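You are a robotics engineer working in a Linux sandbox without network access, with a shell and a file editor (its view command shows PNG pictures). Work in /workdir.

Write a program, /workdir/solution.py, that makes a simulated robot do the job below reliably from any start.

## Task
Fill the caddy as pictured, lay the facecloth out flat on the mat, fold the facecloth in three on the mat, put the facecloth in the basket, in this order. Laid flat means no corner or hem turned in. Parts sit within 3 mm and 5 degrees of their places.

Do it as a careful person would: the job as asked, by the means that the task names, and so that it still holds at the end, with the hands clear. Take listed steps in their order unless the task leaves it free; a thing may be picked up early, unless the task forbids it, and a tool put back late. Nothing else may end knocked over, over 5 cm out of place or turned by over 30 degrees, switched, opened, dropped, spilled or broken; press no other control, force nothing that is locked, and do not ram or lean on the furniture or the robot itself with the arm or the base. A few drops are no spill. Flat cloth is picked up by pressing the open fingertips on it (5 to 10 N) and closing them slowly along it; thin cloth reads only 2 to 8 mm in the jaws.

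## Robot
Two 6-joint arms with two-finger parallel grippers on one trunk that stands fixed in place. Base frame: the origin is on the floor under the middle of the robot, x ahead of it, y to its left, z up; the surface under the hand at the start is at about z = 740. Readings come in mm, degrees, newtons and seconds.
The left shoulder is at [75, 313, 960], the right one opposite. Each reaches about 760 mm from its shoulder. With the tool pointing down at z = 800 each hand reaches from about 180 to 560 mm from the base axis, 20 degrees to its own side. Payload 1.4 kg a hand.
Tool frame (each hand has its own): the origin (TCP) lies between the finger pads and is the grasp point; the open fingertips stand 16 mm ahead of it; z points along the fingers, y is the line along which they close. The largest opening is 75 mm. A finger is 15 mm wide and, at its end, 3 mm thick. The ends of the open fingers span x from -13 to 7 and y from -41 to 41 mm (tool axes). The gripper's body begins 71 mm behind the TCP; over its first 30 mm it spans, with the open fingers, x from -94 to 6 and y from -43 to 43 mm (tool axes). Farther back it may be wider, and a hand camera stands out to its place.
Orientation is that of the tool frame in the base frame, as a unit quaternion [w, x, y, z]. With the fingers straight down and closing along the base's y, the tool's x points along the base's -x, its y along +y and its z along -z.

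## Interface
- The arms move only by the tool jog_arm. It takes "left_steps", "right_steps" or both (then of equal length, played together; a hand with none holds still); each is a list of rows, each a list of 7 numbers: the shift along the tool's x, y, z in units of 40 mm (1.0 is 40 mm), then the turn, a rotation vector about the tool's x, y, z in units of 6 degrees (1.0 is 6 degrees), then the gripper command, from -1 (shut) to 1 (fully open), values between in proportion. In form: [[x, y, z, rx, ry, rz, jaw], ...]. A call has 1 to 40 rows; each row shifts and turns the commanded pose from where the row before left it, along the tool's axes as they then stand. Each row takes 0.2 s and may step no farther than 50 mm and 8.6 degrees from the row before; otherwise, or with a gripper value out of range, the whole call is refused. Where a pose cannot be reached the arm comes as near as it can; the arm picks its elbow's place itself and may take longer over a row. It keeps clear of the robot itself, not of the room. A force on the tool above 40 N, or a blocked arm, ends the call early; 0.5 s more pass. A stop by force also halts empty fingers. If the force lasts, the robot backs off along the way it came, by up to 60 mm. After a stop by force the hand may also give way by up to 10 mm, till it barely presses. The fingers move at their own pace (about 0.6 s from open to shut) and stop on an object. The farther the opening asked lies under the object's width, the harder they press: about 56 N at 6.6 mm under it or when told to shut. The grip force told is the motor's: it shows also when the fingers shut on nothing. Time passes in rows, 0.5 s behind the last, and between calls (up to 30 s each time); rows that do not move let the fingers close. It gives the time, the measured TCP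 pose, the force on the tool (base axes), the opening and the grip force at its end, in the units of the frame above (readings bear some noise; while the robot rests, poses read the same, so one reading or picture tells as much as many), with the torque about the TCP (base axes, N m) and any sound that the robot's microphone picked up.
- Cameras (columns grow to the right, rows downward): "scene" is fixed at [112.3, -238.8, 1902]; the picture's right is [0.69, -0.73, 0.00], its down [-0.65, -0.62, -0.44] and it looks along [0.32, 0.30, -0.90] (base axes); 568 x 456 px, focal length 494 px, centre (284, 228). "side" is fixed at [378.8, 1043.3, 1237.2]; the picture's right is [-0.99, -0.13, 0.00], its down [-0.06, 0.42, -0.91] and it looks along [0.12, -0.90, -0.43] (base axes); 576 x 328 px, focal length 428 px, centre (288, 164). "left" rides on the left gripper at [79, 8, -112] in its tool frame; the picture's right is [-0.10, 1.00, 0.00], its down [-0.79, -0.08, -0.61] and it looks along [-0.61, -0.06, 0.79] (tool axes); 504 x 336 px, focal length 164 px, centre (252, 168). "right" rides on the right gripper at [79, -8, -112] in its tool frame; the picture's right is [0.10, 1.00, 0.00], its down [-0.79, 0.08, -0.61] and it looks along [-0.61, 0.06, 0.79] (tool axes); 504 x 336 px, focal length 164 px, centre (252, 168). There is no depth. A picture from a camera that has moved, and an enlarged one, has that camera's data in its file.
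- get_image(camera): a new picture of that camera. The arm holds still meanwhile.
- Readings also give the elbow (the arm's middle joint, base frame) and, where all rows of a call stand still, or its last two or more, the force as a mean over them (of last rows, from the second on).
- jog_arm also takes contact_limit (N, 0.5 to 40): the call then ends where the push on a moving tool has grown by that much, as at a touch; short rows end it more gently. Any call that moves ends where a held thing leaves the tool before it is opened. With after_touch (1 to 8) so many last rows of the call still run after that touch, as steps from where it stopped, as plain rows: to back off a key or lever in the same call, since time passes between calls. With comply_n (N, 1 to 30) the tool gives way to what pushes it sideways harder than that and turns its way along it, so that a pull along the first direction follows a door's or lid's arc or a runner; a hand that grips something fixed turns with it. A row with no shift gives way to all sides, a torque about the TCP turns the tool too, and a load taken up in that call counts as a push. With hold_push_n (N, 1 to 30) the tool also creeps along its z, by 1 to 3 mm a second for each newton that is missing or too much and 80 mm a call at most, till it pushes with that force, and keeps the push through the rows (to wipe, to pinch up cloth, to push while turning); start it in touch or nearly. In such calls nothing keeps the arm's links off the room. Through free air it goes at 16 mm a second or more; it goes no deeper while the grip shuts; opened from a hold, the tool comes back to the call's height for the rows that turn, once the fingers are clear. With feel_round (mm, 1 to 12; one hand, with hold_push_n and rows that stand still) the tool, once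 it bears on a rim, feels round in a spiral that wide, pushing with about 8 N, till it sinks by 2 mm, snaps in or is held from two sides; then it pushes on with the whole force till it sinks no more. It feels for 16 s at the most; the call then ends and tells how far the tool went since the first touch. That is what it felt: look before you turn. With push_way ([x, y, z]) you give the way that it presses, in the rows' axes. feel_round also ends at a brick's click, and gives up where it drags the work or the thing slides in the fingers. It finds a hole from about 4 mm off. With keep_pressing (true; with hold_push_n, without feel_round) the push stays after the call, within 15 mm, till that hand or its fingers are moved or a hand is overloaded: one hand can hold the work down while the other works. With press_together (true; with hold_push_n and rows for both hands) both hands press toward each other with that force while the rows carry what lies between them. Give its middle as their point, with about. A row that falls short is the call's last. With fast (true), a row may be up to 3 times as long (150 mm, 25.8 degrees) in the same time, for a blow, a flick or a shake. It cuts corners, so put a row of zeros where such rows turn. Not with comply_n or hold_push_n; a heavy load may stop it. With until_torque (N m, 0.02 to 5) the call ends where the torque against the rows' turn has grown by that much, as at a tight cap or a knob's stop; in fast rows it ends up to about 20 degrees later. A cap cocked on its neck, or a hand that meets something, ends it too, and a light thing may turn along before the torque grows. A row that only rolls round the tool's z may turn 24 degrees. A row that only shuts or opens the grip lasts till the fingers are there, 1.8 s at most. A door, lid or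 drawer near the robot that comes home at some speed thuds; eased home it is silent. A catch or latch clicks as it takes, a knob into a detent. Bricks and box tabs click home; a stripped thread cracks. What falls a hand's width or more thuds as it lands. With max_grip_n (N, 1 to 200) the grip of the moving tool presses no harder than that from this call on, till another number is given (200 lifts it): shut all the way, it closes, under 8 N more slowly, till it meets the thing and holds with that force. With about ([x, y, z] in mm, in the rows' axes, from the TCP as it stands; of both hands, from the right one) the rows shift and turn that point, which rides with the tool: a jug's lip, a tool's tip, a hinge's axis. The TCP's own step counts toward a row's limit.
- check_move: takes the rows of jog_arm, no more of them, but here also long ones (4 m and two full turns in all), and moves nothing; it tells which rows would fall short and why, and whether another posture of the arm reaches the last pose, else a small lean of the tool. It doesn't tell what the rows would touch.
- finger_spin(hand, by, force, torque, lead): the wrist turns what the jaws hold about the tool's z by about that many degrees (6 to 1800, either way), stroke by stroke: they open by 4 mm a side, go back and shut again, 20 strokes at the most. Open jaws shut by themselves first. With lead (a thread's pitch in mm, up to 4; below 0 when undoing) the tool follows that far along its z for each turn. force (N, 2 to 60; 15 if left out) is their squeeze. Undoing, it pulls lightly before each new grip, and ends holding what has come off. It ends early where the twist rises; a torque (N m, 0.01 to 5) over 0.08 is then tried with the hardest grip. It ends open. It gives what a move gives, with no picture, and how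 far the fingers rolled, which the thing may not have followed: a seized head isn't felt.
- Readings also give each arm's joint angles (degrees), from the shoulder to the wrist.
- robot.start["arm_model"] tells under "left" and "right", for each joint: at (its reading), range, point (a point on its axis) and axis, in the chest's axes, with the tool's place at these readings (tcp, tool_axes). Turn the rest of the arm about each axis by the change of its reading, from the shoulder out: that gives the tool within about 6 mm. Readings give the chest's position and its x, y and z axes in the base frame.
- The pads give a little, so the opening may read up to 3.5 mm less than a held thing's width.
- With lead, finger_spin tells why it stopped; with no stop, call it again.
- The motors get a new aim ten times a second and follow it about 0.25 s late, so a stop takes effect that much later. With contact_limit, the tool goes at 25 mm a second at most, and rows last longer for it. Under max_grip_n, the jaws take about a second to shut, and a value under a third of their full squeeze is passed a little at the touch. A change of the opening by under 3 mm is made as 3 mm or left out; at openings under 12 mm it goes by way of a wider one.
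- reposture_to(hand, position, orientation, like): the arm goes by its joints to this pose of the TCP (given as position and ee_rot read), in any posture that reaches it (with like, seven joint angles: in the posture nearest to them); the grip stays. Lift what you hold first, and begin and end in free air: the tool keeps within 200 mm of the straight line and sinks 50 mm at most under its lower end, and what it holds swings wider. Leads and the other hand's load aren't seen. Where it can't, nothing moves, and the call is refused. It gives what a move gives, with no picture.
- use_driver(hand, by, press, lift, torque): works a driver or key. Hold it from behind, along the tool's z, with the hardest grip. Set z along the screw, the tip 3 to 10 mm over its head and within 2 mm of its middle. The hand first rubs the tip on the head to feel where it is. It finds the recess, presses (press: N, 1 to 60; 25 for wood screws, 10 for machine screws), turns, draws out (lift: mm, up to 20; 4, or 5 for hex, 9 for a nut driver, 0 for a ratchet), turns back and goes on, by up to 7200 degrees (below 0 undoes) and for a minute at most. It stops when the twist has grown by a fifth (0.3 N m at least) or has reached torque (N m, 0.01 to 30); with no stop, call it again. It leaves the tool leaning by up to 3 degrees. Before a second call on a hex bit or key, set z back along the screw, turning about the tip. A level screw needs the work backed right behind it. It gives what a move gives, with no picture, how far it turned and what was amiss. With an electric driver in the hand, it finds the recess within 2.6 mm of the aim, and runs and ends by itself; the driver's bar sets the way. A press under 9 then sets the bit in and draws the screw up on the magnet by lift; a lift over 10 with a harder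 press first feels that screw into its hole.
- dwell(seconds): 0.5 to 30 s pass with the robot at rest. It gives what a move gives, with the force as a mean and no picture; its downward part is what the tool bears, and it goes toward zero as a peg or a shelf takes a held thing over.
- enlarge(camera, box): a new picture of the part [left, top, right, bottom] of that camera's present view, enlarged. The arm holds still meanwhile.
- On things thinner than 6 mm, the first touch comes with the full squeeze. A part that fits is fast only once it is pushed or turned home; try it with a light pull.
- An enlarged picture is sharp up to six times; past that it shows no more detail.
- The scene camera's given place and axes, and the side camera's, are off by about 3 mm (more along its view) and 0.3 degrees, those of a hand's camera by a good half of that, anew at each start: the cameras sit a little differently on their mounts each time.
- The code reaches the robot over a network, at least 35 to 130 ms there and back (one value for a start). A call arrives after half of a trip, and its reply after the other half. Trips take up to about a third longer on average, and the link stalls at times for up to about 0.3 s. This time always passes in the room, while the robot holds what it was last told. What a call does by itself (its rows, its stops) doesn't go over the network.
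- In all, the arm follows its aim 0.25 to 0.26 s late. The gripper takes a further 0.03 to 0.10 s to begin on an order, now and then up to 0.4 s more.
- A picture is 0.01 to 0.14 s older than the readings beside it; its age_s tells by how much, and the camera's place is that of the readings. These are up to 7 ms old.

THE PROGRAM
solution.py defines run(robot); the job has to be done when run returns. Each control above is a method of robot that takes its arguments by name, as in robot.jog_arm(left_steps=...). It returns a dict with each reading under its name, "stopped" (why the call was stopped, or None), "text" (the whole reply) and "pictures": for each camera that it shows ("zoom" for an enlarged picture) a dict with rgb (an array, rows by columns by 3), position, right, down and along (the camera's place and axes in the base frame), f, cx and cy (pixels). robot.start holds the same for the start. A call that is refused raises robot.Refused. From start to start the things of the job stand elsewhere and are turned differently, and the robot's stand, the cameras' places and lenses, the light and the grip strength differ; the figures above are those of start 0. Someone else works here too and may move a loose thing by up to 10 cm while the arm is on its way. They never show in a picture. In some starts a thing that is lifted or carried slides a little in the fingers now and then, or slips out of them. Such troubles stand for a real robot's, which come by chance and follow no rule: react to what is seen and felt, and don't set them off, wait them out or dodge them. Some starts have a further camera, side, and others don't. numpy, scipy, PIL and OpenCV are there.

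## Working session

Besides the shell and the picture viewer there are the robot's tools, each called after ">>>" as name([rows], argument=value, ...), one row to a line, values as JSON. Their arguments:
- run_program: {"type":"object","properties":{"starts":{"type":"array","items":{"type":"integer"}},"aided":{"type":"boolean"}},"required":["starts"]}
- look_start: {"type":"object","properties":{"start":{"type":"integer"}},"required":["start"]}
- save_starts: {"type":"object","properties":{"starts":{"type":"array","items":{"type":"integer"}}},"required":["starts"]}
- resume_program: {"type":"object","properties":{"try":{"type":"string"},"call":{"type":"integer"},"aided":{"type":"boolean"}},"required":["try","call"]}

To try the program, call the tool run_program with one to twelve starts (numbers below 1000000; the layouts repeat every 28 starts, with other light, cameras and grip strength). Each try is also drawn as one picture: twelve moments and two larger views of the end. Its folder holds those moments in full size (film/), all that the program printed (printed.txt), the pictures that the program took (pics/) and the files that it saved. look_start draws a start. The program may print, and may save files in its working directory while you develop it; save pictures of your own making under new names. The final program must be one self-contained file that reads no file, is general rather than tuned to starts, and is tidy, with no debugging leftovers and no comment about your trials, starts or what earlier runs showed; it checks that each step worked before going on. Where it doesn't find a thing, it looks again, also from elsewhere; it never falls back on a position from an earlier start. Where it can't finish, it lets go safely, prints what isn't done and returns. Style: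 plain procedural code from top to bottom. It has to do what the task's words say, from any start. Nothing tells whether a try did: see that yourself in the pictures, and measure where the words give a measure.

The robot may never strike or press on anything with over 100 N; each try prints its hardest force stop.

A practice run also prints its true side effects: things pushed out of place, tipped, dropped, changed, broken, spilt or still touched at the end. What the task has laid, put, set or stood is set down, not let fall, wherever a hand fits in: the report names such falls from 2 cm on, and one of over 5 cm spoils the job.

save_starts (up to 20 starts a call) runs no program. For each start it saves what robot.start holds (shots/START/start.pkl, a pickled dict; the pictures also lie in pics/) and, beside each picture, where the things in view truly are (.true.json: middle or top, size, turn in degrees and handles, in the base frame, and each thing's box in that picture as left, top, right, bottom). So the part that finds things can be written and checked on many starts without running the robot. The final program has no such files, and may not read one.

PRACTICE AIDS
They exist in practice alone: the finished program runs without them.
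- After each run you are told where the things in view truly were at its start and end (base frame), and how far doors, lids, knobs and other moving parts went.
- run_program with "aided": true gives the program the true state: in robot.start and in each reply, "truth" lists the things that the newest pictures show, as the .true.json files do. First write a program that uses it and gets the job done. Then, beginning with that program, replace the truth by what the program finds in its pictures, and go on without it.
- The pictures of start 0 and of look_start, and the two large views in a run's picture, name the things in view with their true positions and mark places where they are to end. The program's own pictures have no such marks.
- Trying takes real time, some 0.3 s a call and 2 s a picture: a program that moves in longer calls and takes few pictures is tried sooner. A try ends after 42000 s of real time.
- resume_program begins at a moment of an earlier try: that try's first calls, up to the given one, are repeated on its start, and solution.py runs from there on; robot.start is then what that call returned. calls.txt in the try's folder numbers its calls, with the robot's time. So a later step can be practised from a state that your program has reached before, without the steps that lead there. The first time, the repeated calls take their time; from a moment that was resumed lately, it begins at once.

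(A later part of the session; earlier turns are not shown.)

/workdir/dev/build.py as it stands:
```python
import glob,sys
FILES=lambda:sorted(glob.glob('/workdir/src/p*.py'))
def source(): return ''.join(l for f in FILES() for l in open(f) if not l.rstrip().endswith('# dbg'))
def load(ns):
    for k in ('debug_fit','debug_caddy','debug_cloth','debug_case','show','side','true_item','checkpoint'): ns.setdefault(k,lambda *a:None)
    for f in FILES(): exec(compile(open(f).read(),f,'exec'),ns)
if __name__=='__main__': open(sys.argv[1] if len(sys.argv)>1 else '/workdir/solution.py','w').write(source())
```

```bash
cd /workdir; cat src/p5*.py src/p6*.py
```

```text
# ---------------------------------------------------------------- the toiletries

# Each has its origin at the middle of its foot, and its x along the longer side of its pocket.
ORANGE, PINK, BLUE, GOLD, WHITE, LABEL = 3, 4, 5, 6, 7, 8
ITEMS = {"shampoo": (ORANGE, vec(28, 28, 77)), "lotion": (WHITE, vec(28, 28, 77)),
         "soap": (PINK, vec(50, 18, 48)), "dental kit": (BLUE, vec(25, 20, 85))}
BOTTLES = ("shampoo", "lotion")
SHOULDER, NECK, CAP_RADIUS = 57.0, 64.0, 9.5
POCKET_FLOOR = TABLE + 6


def colour_share(kind, c):
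    """How surely (0 to 1) a balanced colour is of this kind."""
    red, yellow = -greenness(c), (c[..., 1] - c[..., 2]) / (lightness(c) + 0.05)
    if kind == ORANGE:
        return ramp(red, 0.12, 0.3) * ramp(yellow, 0.0, 0.04) * ramp(red - yellow, 0.0, 0.1)
    if kind == PINK:
        return ramp(red, 0.1, 0.2) * ramp(-yellow, -0.04, 0.0)
    if kind == BLUE:
        return ramp(-yellow, 0.05, 0.15) * ramp(-red, 0.0, 0.05)
    if kind == GOLD:
        return ramp(yellow, 0.16, 0.3) * ramp(red, -0.02, 0.06) * ramp(yellow - red, -0.1, 0.05) * ramp(lightness(c), 0.12, 0.2)
    return ramp(-np.abs(red), -0.24, -0.12) * ramp(-np.abs(yellow), -0.29, -0.2) * ramp(lightness(c), 0.17, 0.3)


def item_score(kinds, inner, outer, step):
    """Edge strength for the outline of a toiletry; about 1 is clear."""
    value = np.zeros(inner.shape[:-1])
    for kind in np.unique(kinds):
        colour = ORANGE if kind == LABEL else kind
        inside = colour_share(colour, inner) * (1 - colour_share(colour, outer) * (0.0 if kind == WHITE else 0.85))
        value = np.where(kinds == kind, np.maximum(inside, colour_share(WHITE, inner) * (kind == LABEL)), value)
    return value * np.linalg.norm(step, axis=-1) / (lightness(inner + outer) * 0.08 + 0.04)


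def item_parts(name):
    """Upright prisms (colour, corners, foot, top) that make up the item."""
    colour, size = ITEMS[name]
    if name in BOTTLES:
        ring = circle(1.0, 0, 36)[:, 0, :2]
        return [(colour, ring * size[0] / 2, 0.0, SHOULDER), (GOLD, ring * CAP_RADIUS, NECK, size[2])]
    return [(colour, size[:2] / 2 * [[1, 1], [-1, 1], [-1, -1], [1, -1]], 0.0, size[2])]


def prism_edges(corners, foot, top, kind):
    """Points on a prism's edges, with their kind and the faces (a point and the normal) to their left and right."""
    edges, faces = [], []
    for before, a, b in zip(np.roll(corners, 1, 0), corners, np.roll(corners, -1, 0)):
        normal, earlier = np.cross(at(b - a, 0), UP), np.cross(at(a - before, 0), UP)
        for p, q, left, right in ((at(a, top), at(b, top), UP, normal), (at(a, foot), at(b, foot), normal, -UP),
                                  (at(a, foot), at(a, top), earlier, normal)):
            edges.append(segment(p, q, 2.5 if p[2] != q[2] else 1.5))
            faces.append(np.tile([left, right], (len(edges[-1]), 1, 1)))
    edges = np.concatenate(edges)
    return edges, np.concatenate(faces), np.where((kind == ORANGE) & (np.abs(edges[:, 0, 2] - 28) < 16), LABEL, kind)


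ITEM_EDGES = {name: [np.concatenate(column) for column in
                     zip(*[prism_edges(corners, foot, top, kind) for kind, corners, foot, top in item_parts(name)])]
              for name in ITEMS}


def item_edges(cam, name, pose, whole_top=False):
    """The item's edges, and which of them form its outline as this camera sees it.

    A top face that shines loses its colour; with whole_top its near rim counts as well.
    """
    edges, faces, kinds = ITEM_EDGES[name]
    origin, R = pose
    eye = R.T @ (cam["position"] - origin) - edges[:, 0]
    left, right = ((faces[:, k] * eye).sum(1) > 0 for k in (0, 1))
    eye /= np.linalg.norm(eye, axis=1, keepdims=True)
    near_rim = whole_top & left & right & (edges[:, 0, 2] == ITEMS[name][1][2])
    outline = ((left != right) | near_rim) & (np.abs((eye * edges[:, 1]).sum(1)) < 0.95)
    if name in BOTTLES:
        outline &= ~np.isin(edges[:, 0, 2], (SHOULDER, NECK)) | (eye[:, 2] > 0.9)
    edges = posed(edges, origin, R)
    edges[right, 1] *= -1
    return cam, edges, kinds, outline & ((edges[:, 0] - cam["position"]) @ cam["along"] > 25)


def resting_ways(name):
    """Orientations in which the item can rest on a table, each with the height of its middle; upright comes first."""
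    size = ITEMS[name][1]
    ways = [(np.eye(3), size[2] / 2), (rot([np.pi / 2, 0, 0]), size[1] / 2)]
    return ways + [(rot([0, np.pi / 2, 0]), size[0] / 2)] * (name == "dental kit")


def resting_pose(name, way, x, floor):
    """The pose of an item that rests this way with its middle over x[:2], turned by x[2]."""
    R, height = resting_ways(name)[way]
    R = turn(x[2]) @ R
    return at(x, floor + height) - R[:, 2] * ITEMS[name][1][2] / 2, R


def resting_place(name, pose):
    """The way in which the item rests at this pose, and the place (x, y, yaw) of its middle."""
    way = int(np.argmax([abs(R[2] @ pose[1][2]) for R, _ in resting_ways(name)]))
    return way, np.r_[middle(name, pose)[:2], heading((pose[1] @ resting_ways(name)[way][0].T)[:, 0])]


def middle(name, pose):
    return pose[0] + pose[1][:, 2] * ITEMS[name][1][2] / 2


def upright(pose):
    return pose[1][2, 2] > 0.95


def beyond(points, place, size):
    """How far the points lie outside a rectangle of this size at place (x, y, yaw); below 0 inside."""
    local = (np.asarray(points)[..., :2] - place[:2]) @ turn(place[2])[:2, :2]
    return (np.abs(local) - np.array(size) / 2).max(-1)


def floor_under(p):
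    if beyond(p, S["caddy"], CADDY_SIZE) < -4:
        return CADDY_TOP
    return MAT_TOP if beyond(p, S["mat"], MAT_SIZE) < 0 else TABLE


def in_work_area(p):
    """Whether this place is on the table, in front of the instruction cards."""
    return -260 < p[0] - S["mat"][0] < 215 and -250 < p[1] - S["mat"][1] < 620


def colour_blobs(cam, image, kind, area):
    """Centres (pixels) of the patches of this colour that cover at least so many square mm, largest first."""
    mask = ndimage.binary_opening(colour_share(kind, cv2.GaussianBlur(image, (0, 0), 0.8)) > 0.5, np.ones((2, 2)))
    _, _, stats, centres = cv2.connectedComponentsWithStats(mask.astype(np.uint8))
    places = on_level(cam, centres + 0.5, TABLE + 40)
    sizes = stats[:, 4] * ((places - cam["position"]) @ cam["along"] / cam["f"]) ** 2
    return [centres[i] + 0.5 for i in np.argsort(-sizes) if i and sizes[i] > area and in_work_area(places[i])]


def outline_share(kinds, found):
    """How much of the outline was found; a bottle's cap and body count equally."""
    shares = [found[part].sum() / max(12, part.sum()) for part in (kinds == GOLD, kinds != GOLD) if part.any()]
    return float(np.mean(shares)) if shares else 0.0


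def fit_resting(cam, image, name, way, guess, reach=6.0):
    """Fit a resting item near the guess (x, y, yaw). Returns its pose and the share of its outline that was found."""
    floor = floor_under(guess)
    scale = cam["f"] / norm(at(guess, TABLE + 30) - cam["position"])
    x, kinds, found, _ = fit_edges(image, lambda x: item_edges(cam, name, resting_pose(name, way, x, floor + x[3])),
                                   np.r_[guess, 0], [10, 10, 15, 1.2],
                                   np.geomspace(max(3, reach * scale), max(2, 1.8 * scale), 4), item_score)
    return resting_pose(name, way, x, floor + x[3]), outline_share(kinds, found)


def search_item(cam, name, wider=None):
    """The pose of a loose item anywhere in this picture, standing or lying, or None; and how well it fits."""
    image, (colour, size) = balanced(cam, wider), ITEMS[name]
    marks = [(GOLD, 50, 70.0)] * (name in BOTTLES) + [(colour, 200, size[2] * 0.55)] * (colour != WHITE)
    best, most = None, 0.45 if colour == WHITE else 0.33
    for pixel, mark in [(pixel, mark) for kind, area, mark in marks for pixel in colour_blobs(cam, image, kind, area)[:8]]:
        for way in range(len(resting_ways(name))):
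            guesses = []
            for yaw in np.arange(0, 360 if way else 1, 12) if name in BOTTLES else np.arange(0, 180, 15):
                origin, R = resting_pose(name, way, vec(0, 0, yaw), floor_under(on_level(cam, pixel, TABLE + 40)))
                spot = origin + R[:, 2] * mark
                x = np.r_[(on_level(cam, pixel, spot[2]) - spot)[:2], yaw]
                gap = max(1.5, 3 * cam["f"] / norm(at(x, TABLE) - cam["position"]))
                model = item_edges(cam, name, (origin + at(x, 0), R))
                guesses.append((edge_support(image, *model, item_score, gap) / (model[3].sum() + 1), x))
            for support, x in sorted(guesses, key=lambda guess: -guess[0])[:2]:
                pose, share = fit_resting(cam, image, name, way, x) if support > 0.08 else (None, 0)
                share -= 0.08 * (way > 0)
                if share > most and (name not in BOTTLES or body_is_orange(cam, image, pose) == (colour == ORANGE)):
                    best, most = pose, share
    debug_fit("search", cam, name, best, most)  # dbg
    return best, most


def body_is_orange(cam, image, pose):
    points = np.array([circle(12, z, 16)[:, 0] for z in range(6, 62, 5)]) @ pose[1].T + pose[0]
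    return colour_share(ORANGE, sample(image, project(cam, points))).mean() > 0.15


# ---------------------------------------------------------------- planning a grasp

def hand_points(width):
    """Points on the fingers, the gripper's body and its camera at this opening (tool frame of the left hand)."""
    points = []
    for up, front, thick in ((0, -13, 4), (10, -20, 6), (20, -27, 8), (30, -34, 10), (40, -42, 13), (50, -52, 16),
                             (62, -72, 21), (75, -94, 23)):
        points += [(x, side * (width / 2 + out), 16 - up) for x in np.linspace(front, 7, 3 + up // 8)
                   for side in (-1, 1) for out in (0, thick)]
    points += [(x, y, z) for x in np.linspace(-94, 10, 8) for y in np.linspace(-55, 55, 9) for z in (-68, -100)]
    points += [(x, y, z) for x in (20, 35, 50, 65, 80, 97) for y in (-6, 8, 22) for z in (-100, -130)]
    return np.array(points, float)


def item_points(name):
    """Points on the body of an item, in its own frame."""
    _, corners, _, top = item_parts(name)[0]
    ring = corners[::3] if name in BOTTLES else np.concatenate(rectangle(*ITEMS[name][1][:2], 0, 6))[:, 0, :2]
    return np.array([at(p, z) for p in ring for z in (0, top / 2, top)])


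def gap_to_item(points, name, pose):
    local = (points - pose[0]) @ pose[1]
    size = ITEMS[name][1]
    if name in BOTTLES:
        radial = np.hypot(local[..., 0], local[..., 1])
        return np.minimum(np.maximum(radial - size[0] / 2, np.maximum(local[..., 2] - NECK + 3, -local[..., 2])),
                          np.maximum(radial - CAP_RADIUS, np.abs(local[..., 2] - size[2] / 2) - size[2] / 2))
    return (np.abs(local - [0, 0, size[2] / 2]) - size / 2).max(-1)


def gap_to_things(points, skip=None):
    """The least gap from these points to the caddy, the cards behind it and every item but one."""
    gaps = [np.maximum(S["mat"][0] + 225 - points[..., 0], points[..., 2] - TABLE - 260),
            np.maximum(beyond(points, S["caddy"], CADDY_SIZE), points[..., 2] - CADDY_TOP)]
    gaps += [gap_to_item(points, name, pose) for name, pose in item_poses().items() if name != skip]
    return float(np.min(gaps))


def seat(name):
    """The pose of the item in its pocket."""
    R = turn(S["caddy"][2])
    return at(S["caddy"], POCKET_FLOOR) + R[:, 1] * POCKETS[name][0], R


def item_poses():
    return {name: seat(name) if name in S["seated"] else pose for name, pose in S["items"].items()
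            if pose is not None or name in S["seated"]}


def grasp_width(name, pose, R):
    size = ITEMS[name][1]
    return size[0] if name in BOTTLES else float(np.abs(pose[1].T @ R[:, 1]) @ size)


def grasps(name, pose, pitch, every):
    """Tool poses that hold a standing or lying item, each with the width held."""
    if upright(pose):
        yaws = np.arange(-120, 121, 15.0) if name in BOTTLES else heading(pose[1][:, 0]) + np.arange(0, 360, every)
        point = pose[0] + UP * {"soap": 39, "dental kit": 58}.get(name, 44)
    else:
        yaws = heading(pose[1][:, 2]) + vec(0, 180)
        point = at(pose[0] + pose[1][:, 2] * (32 if name == "soap" else 42), floor_under(middle(name, pose)))
        point[2] += 17 if pitch > 20 else 15
    for yaw in yaws:
        R = attitude(yaw, pitch)
        yield (point - R @ vec(-4, 0, 7), R), grasp_width(name, pose, R)


def pose_merit(name, pose, width, lift, enough):
    """How good a place this is for the hand: below 0 if it cannot go there, else the higher the roomier."""
    points = hand_points(width) @ pose[1].T + pose[0]
    gap = gap_to_things(points, name)
    if gap < min(2.0, enough / 4) or points[:, 2].min() < TABLE + 1:
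        return -1.0
    room = min(solve("left", *p)[1] for p in (pose, raised(pose, lift)))
    swivel = abs(wrap(yaw_of(pose) - heading(from_shoulder("left", pose[0]))))
    return -1.0 if room < 5 else 1 + min(gap, enough) / enough * 3 + min(room, 10) / 10 - min(swivel, 120) / 120


def like_goals(name, pose, goal, held):
    """The goal, turned about the vertical in all the ways that serve as well."""
    if upright(goal) and (name in BOTTLES or not upright(pose)):
        yaws = (S["caddy"][2] + vec(0, 10, -10, 45, 60, -60, -30) if upright(pose)
                else heading(from_shoulder("left", goal[0])) + vec(0, 45, -45, 100, -100))
        return [(goal[0], turn(yaw - yaw_of(combined(goal, held))) @ goal[1]) for yaw in yaws]
    return [goal, (goal[0], goal[1] @ turn(180))]


def plan_transfer(name, pose, goals, pitches=(5, 12, 19, 26, 32, 38, 44), every=180, enough=10):
    """A grasp for the item with which the hand can also set it at one of these poses: (grasp, width, goal) or None."""
    best, most = None, 0.0
    for pitch in pitches:
        if most > 9.6 - abs(pitch) / 25:
            break
        places = {}
        for grasp, width in grasps(name, pose, pitch, every):
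            merit = pose_merit(name, grasp, width + 16, 45, 10) - abs(pitch) / 100
            held = combined(inverted(pose), grasp)
            for goal in [like for goal in goals for like in like_goals(name, pose, goal, held)] if merit > -0.5 else []:
                place = combined(goal, held)
                key = tuple(np.round(np.r_[place[0], 20 * place[1].ravel(), width]))
                if key not in places:
                    places[key] = pose_merit(name, place, width + 4, 50, enough)
                if places[key] > 0 and merit + places[key] - abs(pitch) * 0.03 > most:
                    best, most = (grasp, width, goal), merit + places[key] - abs(pitch) * 0.03
    return best


def free_spots(name):
    """Upright poses on clear parts of the mat, the easiest for the left hand first."""
    spots = [at(S["mat"][:2] + [dx, dy], MAT_TOP) for dx in (-120, -70, -20) for dy in (120, 60, 0, -60)]
    gaps = [gap_to_things(p + UP * vec(5, 25)[:, None], name) for p in spots]
    spots = [p for p, gap in zip(spots, gaps) if gap >= min(70, max(gaps))]
    return [(p, turn(S["caddy"][2])) for p in sorted(spots, key=lambda p: abs(norm(from_shoulder("left", p)) - 380))[:4]]


def plan_seating(name):
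    pose = S["items"][name]
    return plan_transfer(name, pose, [seat(name)], enough=2.4) if upright(pose) else None


def plan_setting_aside(name):
    """A transfer to the mat that leaves the item easier to take: stood up and squared, or laid so that it can be stood up."""
    pose, spots = S["items"][name], free_spots(name)
    if upright(pose):
        return plan_transfer(name, pose, spots, every=90)

    def standing_up(lying):
        return plan_transfer(name, lying, spots, (-36, 42))

    way, place = resting_place(name, pose)
    across = heading(resting_ways(name)[way][0][:, 2])
    turned = [resting_pose(name, way, np.r_[p[:2], heading(from_shoulder("left", p)) + swivel - across], p[2])
              for p, _ in spots for swivel in (103, -103) if norm(p[:2] - place[:2]) > 25]
    plans = ((plan_transfer(name, pose, [goal], (0, 12, 24, 32)), goal) for goal in turned)
    return standing_up(pose) or next((plan for plan, goal in plans if plan and standing_up(goal)), None)


def in_the_way(name, planner):
    """The loose item without which the planner would find a way, or None."""
    items = S["items"]
    for other in [other for other in items if other not in (name, *S["seated"]) and items[other] is not None]:
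        S["items"] = {**items, other: None}
        plan = planner(name)
        S["items"] = items
        if plan is not None:
            return other
    return None


def next_transfer(name):
    """What brings this item nearer to its pocket: (the item to move, its plan, whether that seats it) or None."""
    for planner in (plan_seating, plan_setting_aside):
        plan = planner(name)
        if plan is not None:
            return name, plan, planner is plan_seating
        other = in_the_way(name, planner)
        plan = other and plan_setting_aside(other)
        if plan is not None:
            return other, plan, False
    return None
```

```bash
cd /workdir; cat src/p7*.py src/pz*.py; cat dev/h.py dev/head.py
```

```text
# ---------------------------------------------------------------- seeing the toiletries closely

def item_box(name, pose, margin=0.0):
    size = ITEMS[name][1]
    corners = np.array([[a, b, c] for a in (-1, 1) for b in (-1, 1) for c in (-1, 1)]) * (size / 2 + margin)
    return corners @ pose[1].T + middle(name, pose)


def locate_item(cam, name):
    """The pose of an item in this picture, or None. One that fits poorly is looked at more closely."""
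    pose, share = search_item(cam, name)
    if pose is not None and share < 0.75:
        closer = scene_view(block(middle(name, pose), 80, 80, TABLE + 85))
        return search_item(closer, name, S["scene"])[0] or pose
    return pose


def survey_items():
    """Find the items that are not yet in the caddy, but for one that the hand has just found from close by."""
    known = [*S["seated"], S.pop("just found", None)]
    missing = [name for name in ITEMS if name not in known]
    areas = [block(S["mat"][:2] + [-30, y], 210, 230, TABLE + 60) for y in (330, 40)]
    for cam in views_of(S["mat"][:2] + [-30, 300], areas):
        S["items"].update({name: locate_item(cam, name) for name in missing})
        missing = [name for name in missing if S["items"][name] is None]
        if not missing:
            return


def sight_item(name):
    """The item's pose as the left hand's camera has it, or None unless it rests as and where it was last seen."""
    pose = S["items"][name]
    sight_landmarks("left")
    cam = hand_view("left", item_box(name, pose, 16))
    seen, share = fit_resting(cam, balanced(cam, S["wide view"]), name, *resting_place(name, pose), 9)
    debug_fit("sight", cam, name, seen, share)  # dbg
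    share *= norm(middle(name, seen) - middle(name, pose)) < 12
    if share < 0.7:
        otherwise, better = search_item(cam, name, S["wide view"])
        if better > max(0.5, share + 0.2):
            S["items"][name], S["just found"] = otherwise, name
            return None
    return seen if share > 0.4 else None


def fit_loosely(cam, image, name, pose, spread, reach, in_hand, hidden):
    """Fit an item that may be shifted (away from the camera, sideways, upward) and tilted any way.

    What the mask hidden covers is left out and, unless the item is in the hand, what lies below the caddy's top.
    """
    away = unit(pose[0] + 20 * UP - cam["position"])
    sideways = unit(np.cross(away, UP))

    def moved(x):
        return pose[0] + x[:3] @ np.array([away, sideways, np.cross(sideways, away)]), rot(np.radians(x[3:])) @ pose[1]

    def model(x):
        _, edges, kinds, visible = item_edges(cam, name, moved(x), whole_top=in_hand)
        return cam, edges, kinds, visible & (in_hand | (edges[:, 0, 2] > CADDY_TOP + 2)) & unmasked(cam, edges, hidden)

    scale = cam["f"] / norm(pose[0] - cam["position"])
    x, kinds, found, _ = fit_edges(image, model, np.zeros(6), spread, np.geomspace(max(3, reach * scale), 2.5, 5), item_score)
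    return moved(x), outline_share(kinds[kinds != GOLD], found[kinds != GOLD])


def unmasked(cam, edges, mask):
    return sample(mask, project(cam, edges[None, :, 0]))[0] < 0.5


def shadow_mask(cam, bodies, margin=9):
    """The pixels that these convex bodies, given by their corners, cover."""
    mask = np.zeros(cam["rgb"].shape[:2], np.uint8)
    for corners in bodies:
        if ((corners - cam["position"]) @ cam["along"]).min() > 10:
            cv2.fillConvexPoly(mask, cv2.convexHull(project(cam, corners).astype(np.int32)), 1)
    return cv2.dilate(mask, np.ones((margin, margin), np.uint8)).astype(np.float32)


def item_hull(name, pose):
    return [np.array([at(p, z) for p in corners for z in (foot, top)]) @ pose[1].T + pose[0]
            for _, corners, foot, top in item_parts(name)]


def sight_at_pocket(name, guesses, spread, in_hand):
    """Measure in one picture how an item near one of these poses stands to its pocket. Returns its pose, or None.

    The pose is given as if the caddy stood just where it is believed to, so that the arm's errors drop out.
    """
    pivot = at(seat(name)[0], CADDY_TOP)
    cam = hand_view("left", np.r_[item_box(name, guesses[0], 8), block(pivot, 40, 60, CADDY_TOP, S["caddy"][2])])
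    image, scale = balanced(cam), cam["f"] / norm(pivot - cam["position"])
    view = nudged(cam, S["offset"], pivot)
    debug_case(view, name, guesses[0], spread, -np.inf if in_hand else CADDY_TOP + 2)  # dbg
    others = [hull for other, p in item_poses().items() if other != name for hull in item_hull(other, p)]
    away = unit((pivot - view["position"])[:2])
    in_front = shadow_mask(view, [hull for hull in others if (pivot - hull.mean(0))[:2] @ away > 25])
    fits = [(*fit_loosely(view, image, name, guess, np.array(spread) * slack, 4 * slack, in_hand, in_front), doubt)
            for guess in guesses for slack, doubt in ((1, 0), (2, 0.05), (4, 0.12))]
    pose, share, _ = max(fits, key=lambda fit: fit[1] - fit[2])
    print("  fits", [round(f[1], 2) for f in fits])  # dbg
    debug_fit("held", view, name, pose, share)  # dbg
    mask = shadow_mask(view, item_hull(name, pose) + others)

    def model(x):
        shifted, edges, kinds, visible = landmark_edges(nudged(view, x, pivot), caddy=S["caddy"])
        return shifted, edges, kinds, visible & unmasked(shifted, edges, mask)

    fits = [fit_edges(image, model, np.zeros(6), [4, 4, 3, 0.4, 0.4, 1.5], np.geomspace(r * scale, 2.5, 6), landmark_score)
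            for r in (3, 9)]
    x, _, found, _ = max(fits, key=lambda fit: fit[2].sum())
    debug_caddy(model(x), x, found)  # dbg
    if share < (0.42 if ITEMS[name][0] == WHITE else 0.25) or found.sum() < max(15, 0.25 * len(found)):
        return None
    S["offset"] = S["offset"] + x
    Q = rot(np.radians(x[3:]))
    return pivot + x[:3] + Q @ (pose[0] - pivot), Q @ pose[1]


def pocket_state(name):
    """What the left hand's camera shows of the item at its pocket: "seated", "askew" or "absent"."""
    foot, R = seat(name)
    wedged = [(foot + 12 * UP - way * 7 * R[:, 0], R @ rot([0, way * 0.44, 0])) for way in (-1, 1) if name not in BOTTLES]
    seen = sight_at_pocket(name, [(foot, R)] + wedged, [1.5, 1.5, 2, 2, 2, 2], in_hand=False)
    print("seated", name, None if seen is None else (seen[0] - seat(name)[0], np.degrees(rotvec(seen[1]))), true_item(name))  # dbg
    if seen is None or seen[0][2] < POCKET_FLOOR - 5:
        return "absent"
    off = seen[0] - foot
    return "seated" if norm(off[:2]) < 4.5 and off[2] < 4 and seen[1][2, 2] > 0.99 else "askew"


def inspect_pocket(name):
    """Go and look at the item's pocket."""
    views = [(seat(name)[0] + UP * 100, attitude(S["caddy"][2], pitch)) for pitch in range(10, 50, 5)]
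    travel("left", next((view for view in views if reachable("left", [view])), views[-1]), {"left": 60})
    sight_landmarks("left")
    S["offset"] = np.zeros(6)
    return pocket_state(name)


# ---------------------------------------------------------------- filling the caddy

ITEM_GRIP = 22.0            # newtons: firm, but kind to a carton


def holding(width):
    return abs(opening("left") - width + 1) < 4.5


def travel(hand, goal, jaws=None, height=890):
    """Go over everything on the table to this pose. Returns why it stopped early, or None."""
    rise([hand], height)
    over = raised(goal, max(0, height - goal[0][2]))
    out = unit(from_shoulder(hand, goal[0]))
    choices = [(at(over[0][:2] - back * out, over[0][2]), rot(np.radians(lean) * vec(out[1], -out[0], 0)) @ goal[1])
               for back in (0, 20, 40) for lean in (0, 5, 10, 20)]
    return (move({hand: [next((pose for pose in choices if reachable(hand, [pose], 2)), goal)]}, jaws, straight=False)
            or move({hand: [goal]}, speed=150, still=1))


def take(name, grasp, width):
    """Bring the hand over the item and look again; grip it if it is still there. Returns its pose in the tool frame."""
    expected = S["items"][name]
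    hover = raised(grasp, max(40, item_box(name, expected)[:, 2].max() + 32 - grasp[0][2]))
    if travel("left", hover, {"left": width + 16}):
        return None
    seen = sight_item(name)
    if seen is None:
        return None
    if name in BOTTLES and upright(seen):
        seen = seen[0], expected[1]
    grasp = combined(seen, combined(inverted(expected), grasp))
    settle({"left": (at(grasp[0], hover[0][2]), grasp[1])}, 2.5, 3)
    if creep({"left": raised(grasp, 10)}):
        return None
    settle({"left": grasp}, 1.8, 3)
    held = combined(inverted(tool_pose("left")), seen)
    grip({"left": 0}, max_grip_n=ITEM_GRIP)
    show("left", "gripped")  # dbg
    if not holding(width):
        grip({"left": width + 16})
        return None
    held[0][1] = 0
    return held


def carry_height(name, held, start, end, width):
    """The least height above the table at which hand and item pass everything on the way from start to end."""
    points = np.r_[hand_points(width), item_points(name) @ held[1].T + held[0]]
    for height in (45, 60, 75, 100, 120):
        (P0, R0), (P1, R1) = (combined((at(pose[0], TABLE + height), pose[1]), inverted(held)) for pose in (start, end))
        gaps = [gap_to_things(points @ (R0 @ rot(s * rotvec(R0.T @ R1))).T + P0 + s * (P1 - P0), name)
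                for s in np.linspace(0, 1, 25)]
        if min(gaps[2:20]) > 13 and min(gaps) > 2:
            break
    return height


def carry(name, held, goal, width):
    """Carry the held item, no higher than need be, to above the goal. Returns whether it got there in the hand."""
    start = combined(tool_pose("left"), held)
    height = carry_height(name, held, start, goal, width)
    way = [combined((at(pose[0], TABLE + height), pose[1]), inverted(held)) for pose in (start, goal)]
    stopped = move({"left": way}, speed=120)
    print("carry", height, stopped, opening("left"), true_item(name))  # dbg
    return not stopped and holding(width)


def insert(name, gripped, goal, width):
    """Put the held item into its pocket. Returns whether it went all the way down.

    It is brought over the pocket by sight, leaning so that one corner dips in, and is then
    swept against the pocket's walls and righted.
    """
    size, square, held = ITEMS[name][1], name not in BOTTLES, gripped
    rim = at(goal[0], CADDY_TOP)
    ahead = at(direction(yaw_of(combined(goal, inverted(held)))), 0)
    aside = np.cross(UP, ahead)
    lean = np.radians(7.0 * square * ahead - (5.0 if name == "soap" else 7.5) * aside)
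    dip = size[0] / 2 * abs(lean @ aside) + size[1] / 2 * abs(lean @ ahead)

    def tool_at(onward, left, deep, share):
        Q = rot(share * lean)
        return combined((rim + onward * ahead + left * aside - deep * Q[:, 2], Q @ goal[1]), inverted(held))

    def foot():
        """How far the item's foot is ahead of the pocket's middle, to the left of it, and below its rim."""
        return np.array([ahead, aside, -UP]) @ (combined(tool_pose("left"), held)[0] - rim)

    move({"left": [tool_at(0, 0, -17 - dip, 1)]}, speed=100)
    for attempt, (onward, left, across) in enumerate(((5.5, 3.5, 0), (7.5, 5, 2), (8.5, 4, -2))):
        left, sweep = (left, -5.0) if square else (across, -across)
        settle({"left": tool_at(0, 0, -15 - dip, 1)}, 3, 2, held[0])
        tool, S["offset"] = tool_pose("left"), np.zeros(6)
        spread = [0.4, 1.5, 2, 1.5, 3 if attempt else 1.3, 1.5]
        seen = sight_at_pocket(name, [combined(tool, gripped)], spread, in_hand=True) if holding(width) else None
        if seen is None:
            return False
        print("held change", combined(inverted(tool), seen)[0] - held[0], np.degrees(rotvec(combined(inverted(tool), seen)[1] @ held[1].T)), "foot", seen[0] - rim, true_item(name))  # dbg
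        held = combined(inverted(tool), seen)
        if not square:
            goal = goal[0], turn(heading(ahead) - yaw_of(combined(goal, inverted(held)))) @ goal[1]
        settle({"left": tool_at(onward, left, -dip - 4, 1)}, 1.3, 4, held[0])
        creep({"left": tool_at(onward, left, 5, 1)}, held[0])
        print(" touch", foot())  # dbg
        touch = foot()[2]
        for firmness in (1.0, 1.7):
            if foot()[2] < touch + 2:
                creep({"left": tool_at(-6 * firmness, sweep * firmness, foot()[2] + 3, 1)}, held[0])
                print(" slid", foot())  # dbg
        for where in ((-2.5, sweep / 2, 11, 1), (-1.5, sweep / 3, 13, 0.5), (0, 0, 14, 0)):
            creep({"left": tool_at(*where)}, held[0])
            print(" right", foot())  # dbg
        print("swept", name, combined(tool_pose("left"), held)[0] - rim, true_item(name), S["reply"]["clock"])  # dbg
        if foot()[2] > 9 and norm(foot()[:2]) < 10:
            for deep in (19, 25):
                creep({"left": tool_at(0, 0, deep, 0)}, held[0], insist=True)
            print("sunk", combined(tool_pose("left"), held)[0] - rim, true_item(name), S["reply"]["left_wrist_force"])  # dbg
            if foot()[2] < 18:
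                press("left", 7, 12, feel_round=3)
                renew_aim("left", angles("left"))
                print("after feel", combined(tool_pose("left"), held)[0] - rim, true_item(name), S["reply"]["clock"], S["reply"]["left_wrist_force"])  # dbg
            if foot()[2] > 15:
                return holding(width)
        print("BLOCKED", foot())  # dbg
        creep({"left": raised(tool_pose("left"), 12 + max(0, foot()[2]))})
    return False


def let_go(width):
    """Open the left hand just enough and draw it straight up."""
    P, R = tool_pose("left")
    grip({"left": width + 6})
    creep({"left": (P + UP * 12, R)})
    creep({"left": (P + UP * 38, R)})


def set_down(name, held, goal, width):
    """Set the held item down at this pose."""
    carry(name, held, goal, width)
    if holding(width):
        settle({"left": raised(combined(goal, inverted(held)), 7)}, 3, 2)
        press("left", 2, 10)
        renew_aim("left", angles("left"))
        let_go(width + 6)


def transfer(name, plan, into_pocket):
    """Carry out a plan. Returns whether the item is then seen in its pocket."""
    grasp, width, goal = plan
    print("PLAN", name, into_pocket, round(yaw_of(grasp)), round(pitch_of(grasp)), goal[0], upright(goal), S["reply"]["clock"])  # dbg
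    held = take(name, grasp, width)
    if held is None:
        print("NOT TAKEN", true_item(name))  # dbg
        return False
    if into_pocket and carry(name, held, goal, width) and insert(name, held, goal, width):
        let_go(width)
        return pocket_state(name) == "seated"
    if holding(width):
        print("SET DOWN")  # dbg
        set_down(name, held, (free_spots(name)[0][0], goal[1]) if into_pocket else goal, width)
    return False


def take_out(name):
    """Lift an item that sticks askew in its pocket out again and stand it on the mat. Returns whether it was gripped."""
    spot = free_spots(name)[0]
    plan = plan_transfer(name, spot, [seat(name)], enough=2.4)
    print("TAKE OUT", name, plan is not None)  # dbg
    if plan is None:
        return False
    grasp, width, goal = plan
    held = combined(inverted(grasp), spot)
    grasp = combined(goal, inverted(held))
    travel("left", raised(grasp, 62), {"left": width + 10})
    for height in (62, 30, 3):
        settle({"left": raised(grasp, height)}, 1.8, 3)
    grip({"left": 0}, max_grip_n=ITEM_GRIP)
    if not holding(width):
        let_go(width)
        return False
    set_down(name, held, spot, width)
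    return True


def fill(name):
    """Put one item into its pocket, looking afresh before every attempt. Returns whether it is seen there."""
    for _ in range(12):
        find_caddy()
        survey_items()
        pose = S["items"][name]
        state = inspect_pocket(name) if pose is None or beyond(pose[0], S["caddy"], CADDY_SIZE) < 0 else "absent"
        if state == "askew" and take_out(name):
            continue
        step = None if state == "seated" or pose is None else next_transfer(name)
        if state == "seated" or step is not None and transfer(*step):
            S["seated"].append(name)
            return True
        if step is None: print("NO STEP", name, state, pose, true_item(name))  # dbg
    return False


# ---------------------------------------------------------------- the job

ROUNDS = 4                  # how often the cloth may be laid out afresh


def do_job():
    """Returns what is not done, or None."""
    if not (find_mat() and find_caddy() and find_basket()):
        return "the whole job: the mat, the caddy or the basket was not found"
    for hand in HANDS:
        if not calibrate(hand):
            return f"the whole job: the {hand} hand's camera could not make out the mat"
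        park([hand])
    for name in ITEMS:
        if not fill(name):
            print("RESULT", name, "FAILED"); continue  # dbg
            return f"filling the caddy, from the {name} on, and all steps with the facecloth"
    checkpoint("caddy")  # dbg
    for _ in range(ROUNDS):
        undone = "laying the facecloth flat, folding it and putting it in the basket"
        cloth = lay_flat()
        if cloth is None:
            break
        checkpoint("flat")  # dbg
        undone = "folding the facecloth and putting it in the basket"
        cloth = fold_in_three(cloth)
        if cloth is not None:
            checkpoint("folded")  # dbg
            undone = "putting the folded facecloth in the basket"
            if put_in_basket(cloth):
                return None
    return undone


def run(robot):
    begin(robot)
    try:
        undone = do_job()
    except robot.Refused as refusal:
        undone = f"the rest of the job, since a move was refused ({refusal})"
        lower_and_release(HANDS)
    park()
    print("Done." if undone is None else f"Not done: {undone}.")
# dev helpers, exec'd into the namespace of the program parts
import os, time, builtins, pickle
from PIL import Image
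np.set_printoptions(precision=1,suppress=True,linewidth=200)
START=int(os.getcwd().split('start')[-1].split('_')[0]) if 'start' in os.getcwd() else -1
T0=time.time()
def print(*a):
    with open('log.txt','a') as f: builtins.print(*a,file=f)
def tr(name,r=None):
    for t in (r or S['reply']).get('truth',[]):
        if name in t['name']: return t
def show(h,tag=''):
    r=S['reply']; P,R=tool_pose(h)
    print(tag,h,r['clock'],'P',P,'lag',np.round(S['aim'][h]-angles(h),2).tolist(),'F',r.get(h+'_mean force',r[h+'_wrist_force']),'w',r[h+'_grip_width'],r[h+'_grip_force'],r['stopped'] or '')
def keep(tag,cam):
    S['n']=S.get('n',0)+1
    Image.fromarray(cam['rgb']).save(f"s{S['n']:02d}_{tag}.png")
    pickle.dump(cam,open(f"s{S['n']:02d}_{tag}.pkl",'wb'))
def snap(tag,p,rad,cams=('side',)):
    for cam in cams:
        if cam in HANDS: r=S['robot'].get_image(camera=cam); z=r['pictures'][cam]
        else:
            if 'cams' not in S: S['cams']=dict(S['robot'].start.get('pictures',{}))
            if cam not in S['cams']: S['cams'][cam]=S['robot'].get_image(camera=cam)['pictures'][cam]
            c=S['cams'][cam]; u=project(c,p); k=c['f']*rad/norm(np.array(p)-c['position'])
            H,W=c['rgb'].shape[:2]
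            r=S['robot'].enlarge(camera=cam,box=[int(max(0,u[0]-k)),int(max(0,u[1]-k*H/W)),int(min(W,u[0]+k)),int(min(H,u[1]+k*H/W))]); z=r['pictures']['zoom']
        keep(tag,z)
    t=tr('facecloth',r)
    if t: print(tag,np.array(t['own_corners']).astype(int).tolist(),t['lies_open'],t['top_z'])
    return t
def checkpoint(name):
    r=S['robot'].dwell(seconds=0.5); 
    pickle.dump({k:v for k,v in S.items() if k not in('robot','reply')},open(f'ck_{name}.pkl','wb')); print('CHECKPOINT',name,r['clock'])
def restore(robot,path):
    S.update(pickle.load(open(path,'rb'))); S['robot']=robot; S['reply']=robot.start; S['n']=0
def _draw(cam,edges,vis,col,im):
    for p in project(cam,edges[vis,0]):
        if 0<=p[0]<im.shape[1] and 0<=p[1]<im.shape[0]: im[int(p[1]),int(p[0])]=col
def debug_fit(tag,cam,name,pose,share):
    print(tag,S.get('n',0)+1,name,None if pose is None else (pose[0],np.degrees(rotvec(pose[1]))),round(share,2))
    S['n']=S.get('n',0)+1; im=cam['rgb'].copy()
    if pose is not None:
        _,e,_,v=item_edges(cam,name,pose); _draw(cam,e,v,(0,255,0),im)
    S['dbg']=(f"s{S['n']:02d}_{tag}.png",im); Image.fromarray(im).save(S['dbg'][0])
    pickle.dump(dict(cam=cam,name=name,pose=pose,tool=tool_pose('left'),caddy=S['caddy'],mat=S['mat'],items=dict(S['items']),seated=list(S['seated']),case=S.pop('case',None)),open(f"s{S['n']:02d}_{tag}.pkl",'wb'))
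def debug_caddy(m,x,found):
    print('caddy fit',np.round(x,2).tolist(),found.sum(),len(found))
    _draw(m[0],m[1],m[3],(255,0,255),S['dbg'][1]); Image.fromarray(S['dbg'][1]).save(S['dbg'][0])
def debug_cloth(cam,cloth):
    keep('cloth',cam)
    t=tr('facecloth',S['robot'].dwell(seconds=0.5)) if 'truth' in S['start'] else None
    print('LOOK',S['n'],round(S['reply']['clock']),cloth and round(cloth['area']/CLOTH**2,3),t and (np.array(t['own_corners']).astype(int).tolist(),t['lies_open'],t['top_z']))
def side(tag,p=None,rad=220):
    cams=('side',) if 'side' in S['start']['pictures'] else ('scene',)
    snap(tag,at(S['mat'],780) if p is None else p,rad,cams)

def debug_case(view,name,pose,spread,lowest): S['case']=(pose,spread,lowest)
TN={'shampoo':'shampoo','lotion':'lotion','soap':'soap','dental kit':'dental'}
def true_item(name):
    """true foot minus the middle of the pocket's rim, and tilt"""
    c=tr('onyx caddy')
    if c: S['tc']=c
    t=tr(TN[name])
    if t is None or 'tc' not in S: return ''
    c=S['tc']; p=at(c['centre'],768)+turn(c['yaw']+90)[:,1]*POCKETS[name][0]
    return f"TRUE {np.array(t['centre'])-UP*ITEMS[name][1][2]/2-p} tilt {t.get('tilt')} yaw {t['yaw']}"
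TRIES,ROUNDS=14,1
import sys; sys.path.insert(0,'/workdir/dev')
import build; build.load(globals())
exec(open('/workdir/dev/h.py').read())
```

```bash
cd /workdir; cat dev/t_park.py dev/pics.py dev/build.py dev/lib.py; ls runs/030_start1012 | head -30; ls runs/030_start1012/pics | wc -l; cat runs/030_start1012/printed.txt; head -c 1500 runs/030_start1012/calls.txt
```

```text
import sys; sys.path.insert(0,'/workdir/dev')
from t_plan import *
import json,re,builtins
def clearance(hand,q,eye,pts):
    P,R,_,J=forward(hand,q)
    body=np.r_[np.linspace(J[1],J[2],6),np.linspace(J[2],J[3],6),np.linspace(J[3],P,6),[P+R@vec(79,0,-112)]]
    d=(pts-eye); d/=np.linalg.norm(d,axis=1)[:,None]
    return np.linalg.norm(np.cross((body-eye)[:,None],d),axis=-1).min(0)
if __name__=='__main__':
  rows=[]
  for d in glob.glob('/workdir/shots/*'):
    try: s=int(d.split('/')[-1])
    except: continue
    r=R_(); r.start=load(s); begin(r); cam=r.start['pictures']['scene']; m=truth(s%28)['mat_top']['top']; m=vec(*m[:2])
    areas={'items':level_grid(m+[-170,180],m+[121,481],760,30),'mat':level_grid(m-[200,200],m+[201,201],745,40),'right':level_grid(m+[-170,-570],m+[201,-199],745,40)}
    out={}
    for k,g in areas.items():
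        g=g.reshape(-1,3); c=np.minimum(*[clearance(h,vec(-75,5,104,62,90,0),cam['position'],g) for h in HANDS])
        out[k]=(round(c.min()),round(100*(c<50).mean()),round(100*(1-in_picture(cam,project(cam,g)).mean())))
    rows.append((min(v[0] for v in out.values()),s,np.round(cam['position'],-1).astype(int).tolist(),round(np.degrees(np.arcsin(-cam['along'][2]))),out))
  rows.sort(key=lambda r:r[0]); builtins.print(len(rows))
  for r in rows[:12]: builtins.print(*r)
  builtins.print('out of picture'); 
  for r in sorted(rows,key=lambda r:-max(v[2] for v in r[4].values()))[:6]: builtins.print(*r)
  builtins.print('low'); 
  for r in sorted(rows,key=lambda r:r[3])[:8]: builtins.print(*r)
  builtins.print(S['arm']['left']['range'].tolist(), S['arm']['left']['points'])
# sheet of a run's own pictures: pics.py RUNDIR cols width n1 n2 ... (or a-b)
import sys,os; sys.path.insert(0,'/workdir/dev')
from lib import *
d=glob.glob(f'/workdir/runs/{sys.argv[1]}*')[0]; cols,w=int(sys.argv[2]),int(sys.argv[3]); want=set()
for a in sys.argv[4:]:
    r=list(map(int,a.split('-'))); want|=set(range(r[0],r[-1]+1))
ims=[];lab=[]
for f in sorted(glob.glob(d+'/pics/*.png')):
    b=os.path.basename(f)
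    if int(b.split('_')[0]) in want:
        im=Image.open(f).convert('RGB'); im.thumbnail((w,int(w*0.8))); ims.append(np.array(im)); lab.append(b[:-4])
sheet(ims,cols,'/workdir/v/'+os.environ.get('OUT','a')+'.png',lab)
import glob,sys
FILES=lambda:sorted(glob.glob('/workdir/src/p*.py'))
def source(): return ''.join(l for f in FILES() for l in open(f) if not l.rstrip().endswith('# dbg'))
def load(ns):
    for k in ('debug_fit','debug_caddy','debug_cloth','debug_case','show','side','true_item','checkpoint'): ns.setdefault(k,lambda *a:None)
    for f in FILES(): exec(compile(open(f).read(),f,'exec'),ns)
if __name__=='__main__': open(sys.argv[1] if len(sys.argv)>1 else '/workdir/solution.py','w').write(source())
import pickle, json, numpy as np, cv2, glob
from PIL import Image
def load(s): return pickle.load(open(f'/workdir/shots/{s}/start.pkl','rb'))
def truth(s):
    out={}
    for f in sorted(glob.glob(f'/workdir/shots/{s}/pics/*.true.json')):
        for t in json.load(open(f))['things']:
            k=t['name']+('_top' if 'top' in t else '')
            out.setdefault(k,t)
    return out
def sheet(ims,cols,name,labels=None,scale=1):
    ims=[cv2.resize(np.ascontiguousarray(i),None,fx=scale,fy=scale,interpolation=cv2.INTER_CUBIC if scale>1 else cv2.INTER_AREA) for i in ims]
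    h=max(i.shape[0] for i in ims); w=max(i.shape[1] for i in ims)
    rows=(len(ims)+cols-1)//cols
    S=np.zeros((rows*h,cols*w,3),np.uint8)
    for k,i in enumerate(ims):
        if i.ndim==2: i=np.dstack([i]*3)
        y,x=(k//cols)*h,(k%cols)*w
        S[y:y+i.shape[0],x:x+i.shape[1]]=i
        if labels: cv2.putText(S,str(labels[k]),(x+4,y+18),0,0.6,(255,0,255),2)
    Image.fromarray(S).save(name)
def proj(c,p):
    d=np.asarray(p,float)-c['position']; z=d@c['along']
    return np.stack([c['cx']+c['f']*(d@c['right'])/z, c['cy']+c['f']*(d@c['down'])/z],-1)
def ortho(c,x0,x1,y0,y1,z,res=1.0):
    xs=np.arange(x1,x0,-res); ys=np.arange(y1,y0,-res)
    X,Y=np.meshgrid(xs,ys,indexing='ij')
    uv=proj(c,np.stack([X,Y,np.full_like(X,z)],-1)).astype(np.float32)-0.5
    return cv2.remap(np.ascontiguousarray(c['rgb']),uv[...,0],uv[...,1],cv2.INTER_CUBIC)
def loadpic(f):
    c={k:(np.array(v) if isinstance(v,list) else v) for k,v in json.load(open(f[:-4]+'.json')).items()}
    c['rgb']=np.array(Image.open(f).convert('RGB')); return c
calls.txt
film
film.png
pics
printed.txt
solution.py
236
Not done: filling the caddy, from the dental kit on, and all steps with the facecloth.
1 3.6 s jog_arm
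2 3.7 s get_image
3 3.9 s enlarge
4 4.1 s get_image
5 4.5 s enlarge
6 4.8 s enlarge
7 9.4 s jog_arm
8 9.5 s get_image
9 12.2 s jog_arm
10 12.3 s get_image
11 15.5 s jog_arm
12 15.6 s get_image
13 18.3 s jog_arm
14 18.4 s get_image
15 21.9 s jog_arm
16 26.4 s jog_arm
17 26.5 s get_image
18 29.1 s jog_arm
19 29.2 s get_image
20 32.5 s jog_arm
21 32.6 s get_image
22 35.3 s jog_arm
23 35.4 s get_image
24 38.9 s jog_arm
25 39.0 s enlarge
26 39.2 s enlarge
27 40.2 s enlarge
28 44.6 s jog_arm
29 45.9 s jog_arm
30 46.0 s get_image
31 46.1 s enlarge
32 47.0 s jog_arm
33 47.9 s jog_arm
34 48.7 s jog_arm
35 50.3 s jog_arm
36 51.2 s jog_arm
37 52.0 s jog_arm
38 52.9 s jog_arm
39 54.5 s jog_arm
40 56.9 s jog_arm
41 57.8 s jog_arm
42 58.6 s jog_arm
43 59.5 s jog_arm
44 59.6 s enlarge
45 60.8 s jog_arm
46 61.6 s jog_arm
47 62.5 s jog_arm
48 63.4 s jog_arm
49 64.4 s jog_arm
50 65.2 s jog_arm
51 66.1 s jog_arm
52 67.0 s jog_arm
53 67.8 s jog_arm
54 68.7 s jog_arm
55 69.7 s jog_arm
56 70.8 s jog_arm
57 72.0 s jog_arm
58 73.2 s jog_arm
59 73.4 s enlarge
60 74.3 s jog_arm
61 77.4 s jog_arm
62 77.5 s enlarge
63 77.7 s enlarge
64 81.2 s jog_arm
65 82.4 s jog_arm
66 82.5 s get_image
67 82.7 s enlarge
68 83.5 s jog_arm
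69 85.2 s jog_arm
70 86.0 s jog_arm
71 86.8 s jog_arm
72 87.7 s jog_arm
73 89.5 s jog_arm
74 92.6 s jog_arm
75 93.8 s jog_arm
76 94.9 s jog_arm
77 95.7 s jog_arm
78 95.8 s enlarge
79 97.0 s jog_arm
80 98.1 s jog_arm
81 99.1 s jog_arm
82 100.1 s jog_arm
83 101.0 s jog_a
```

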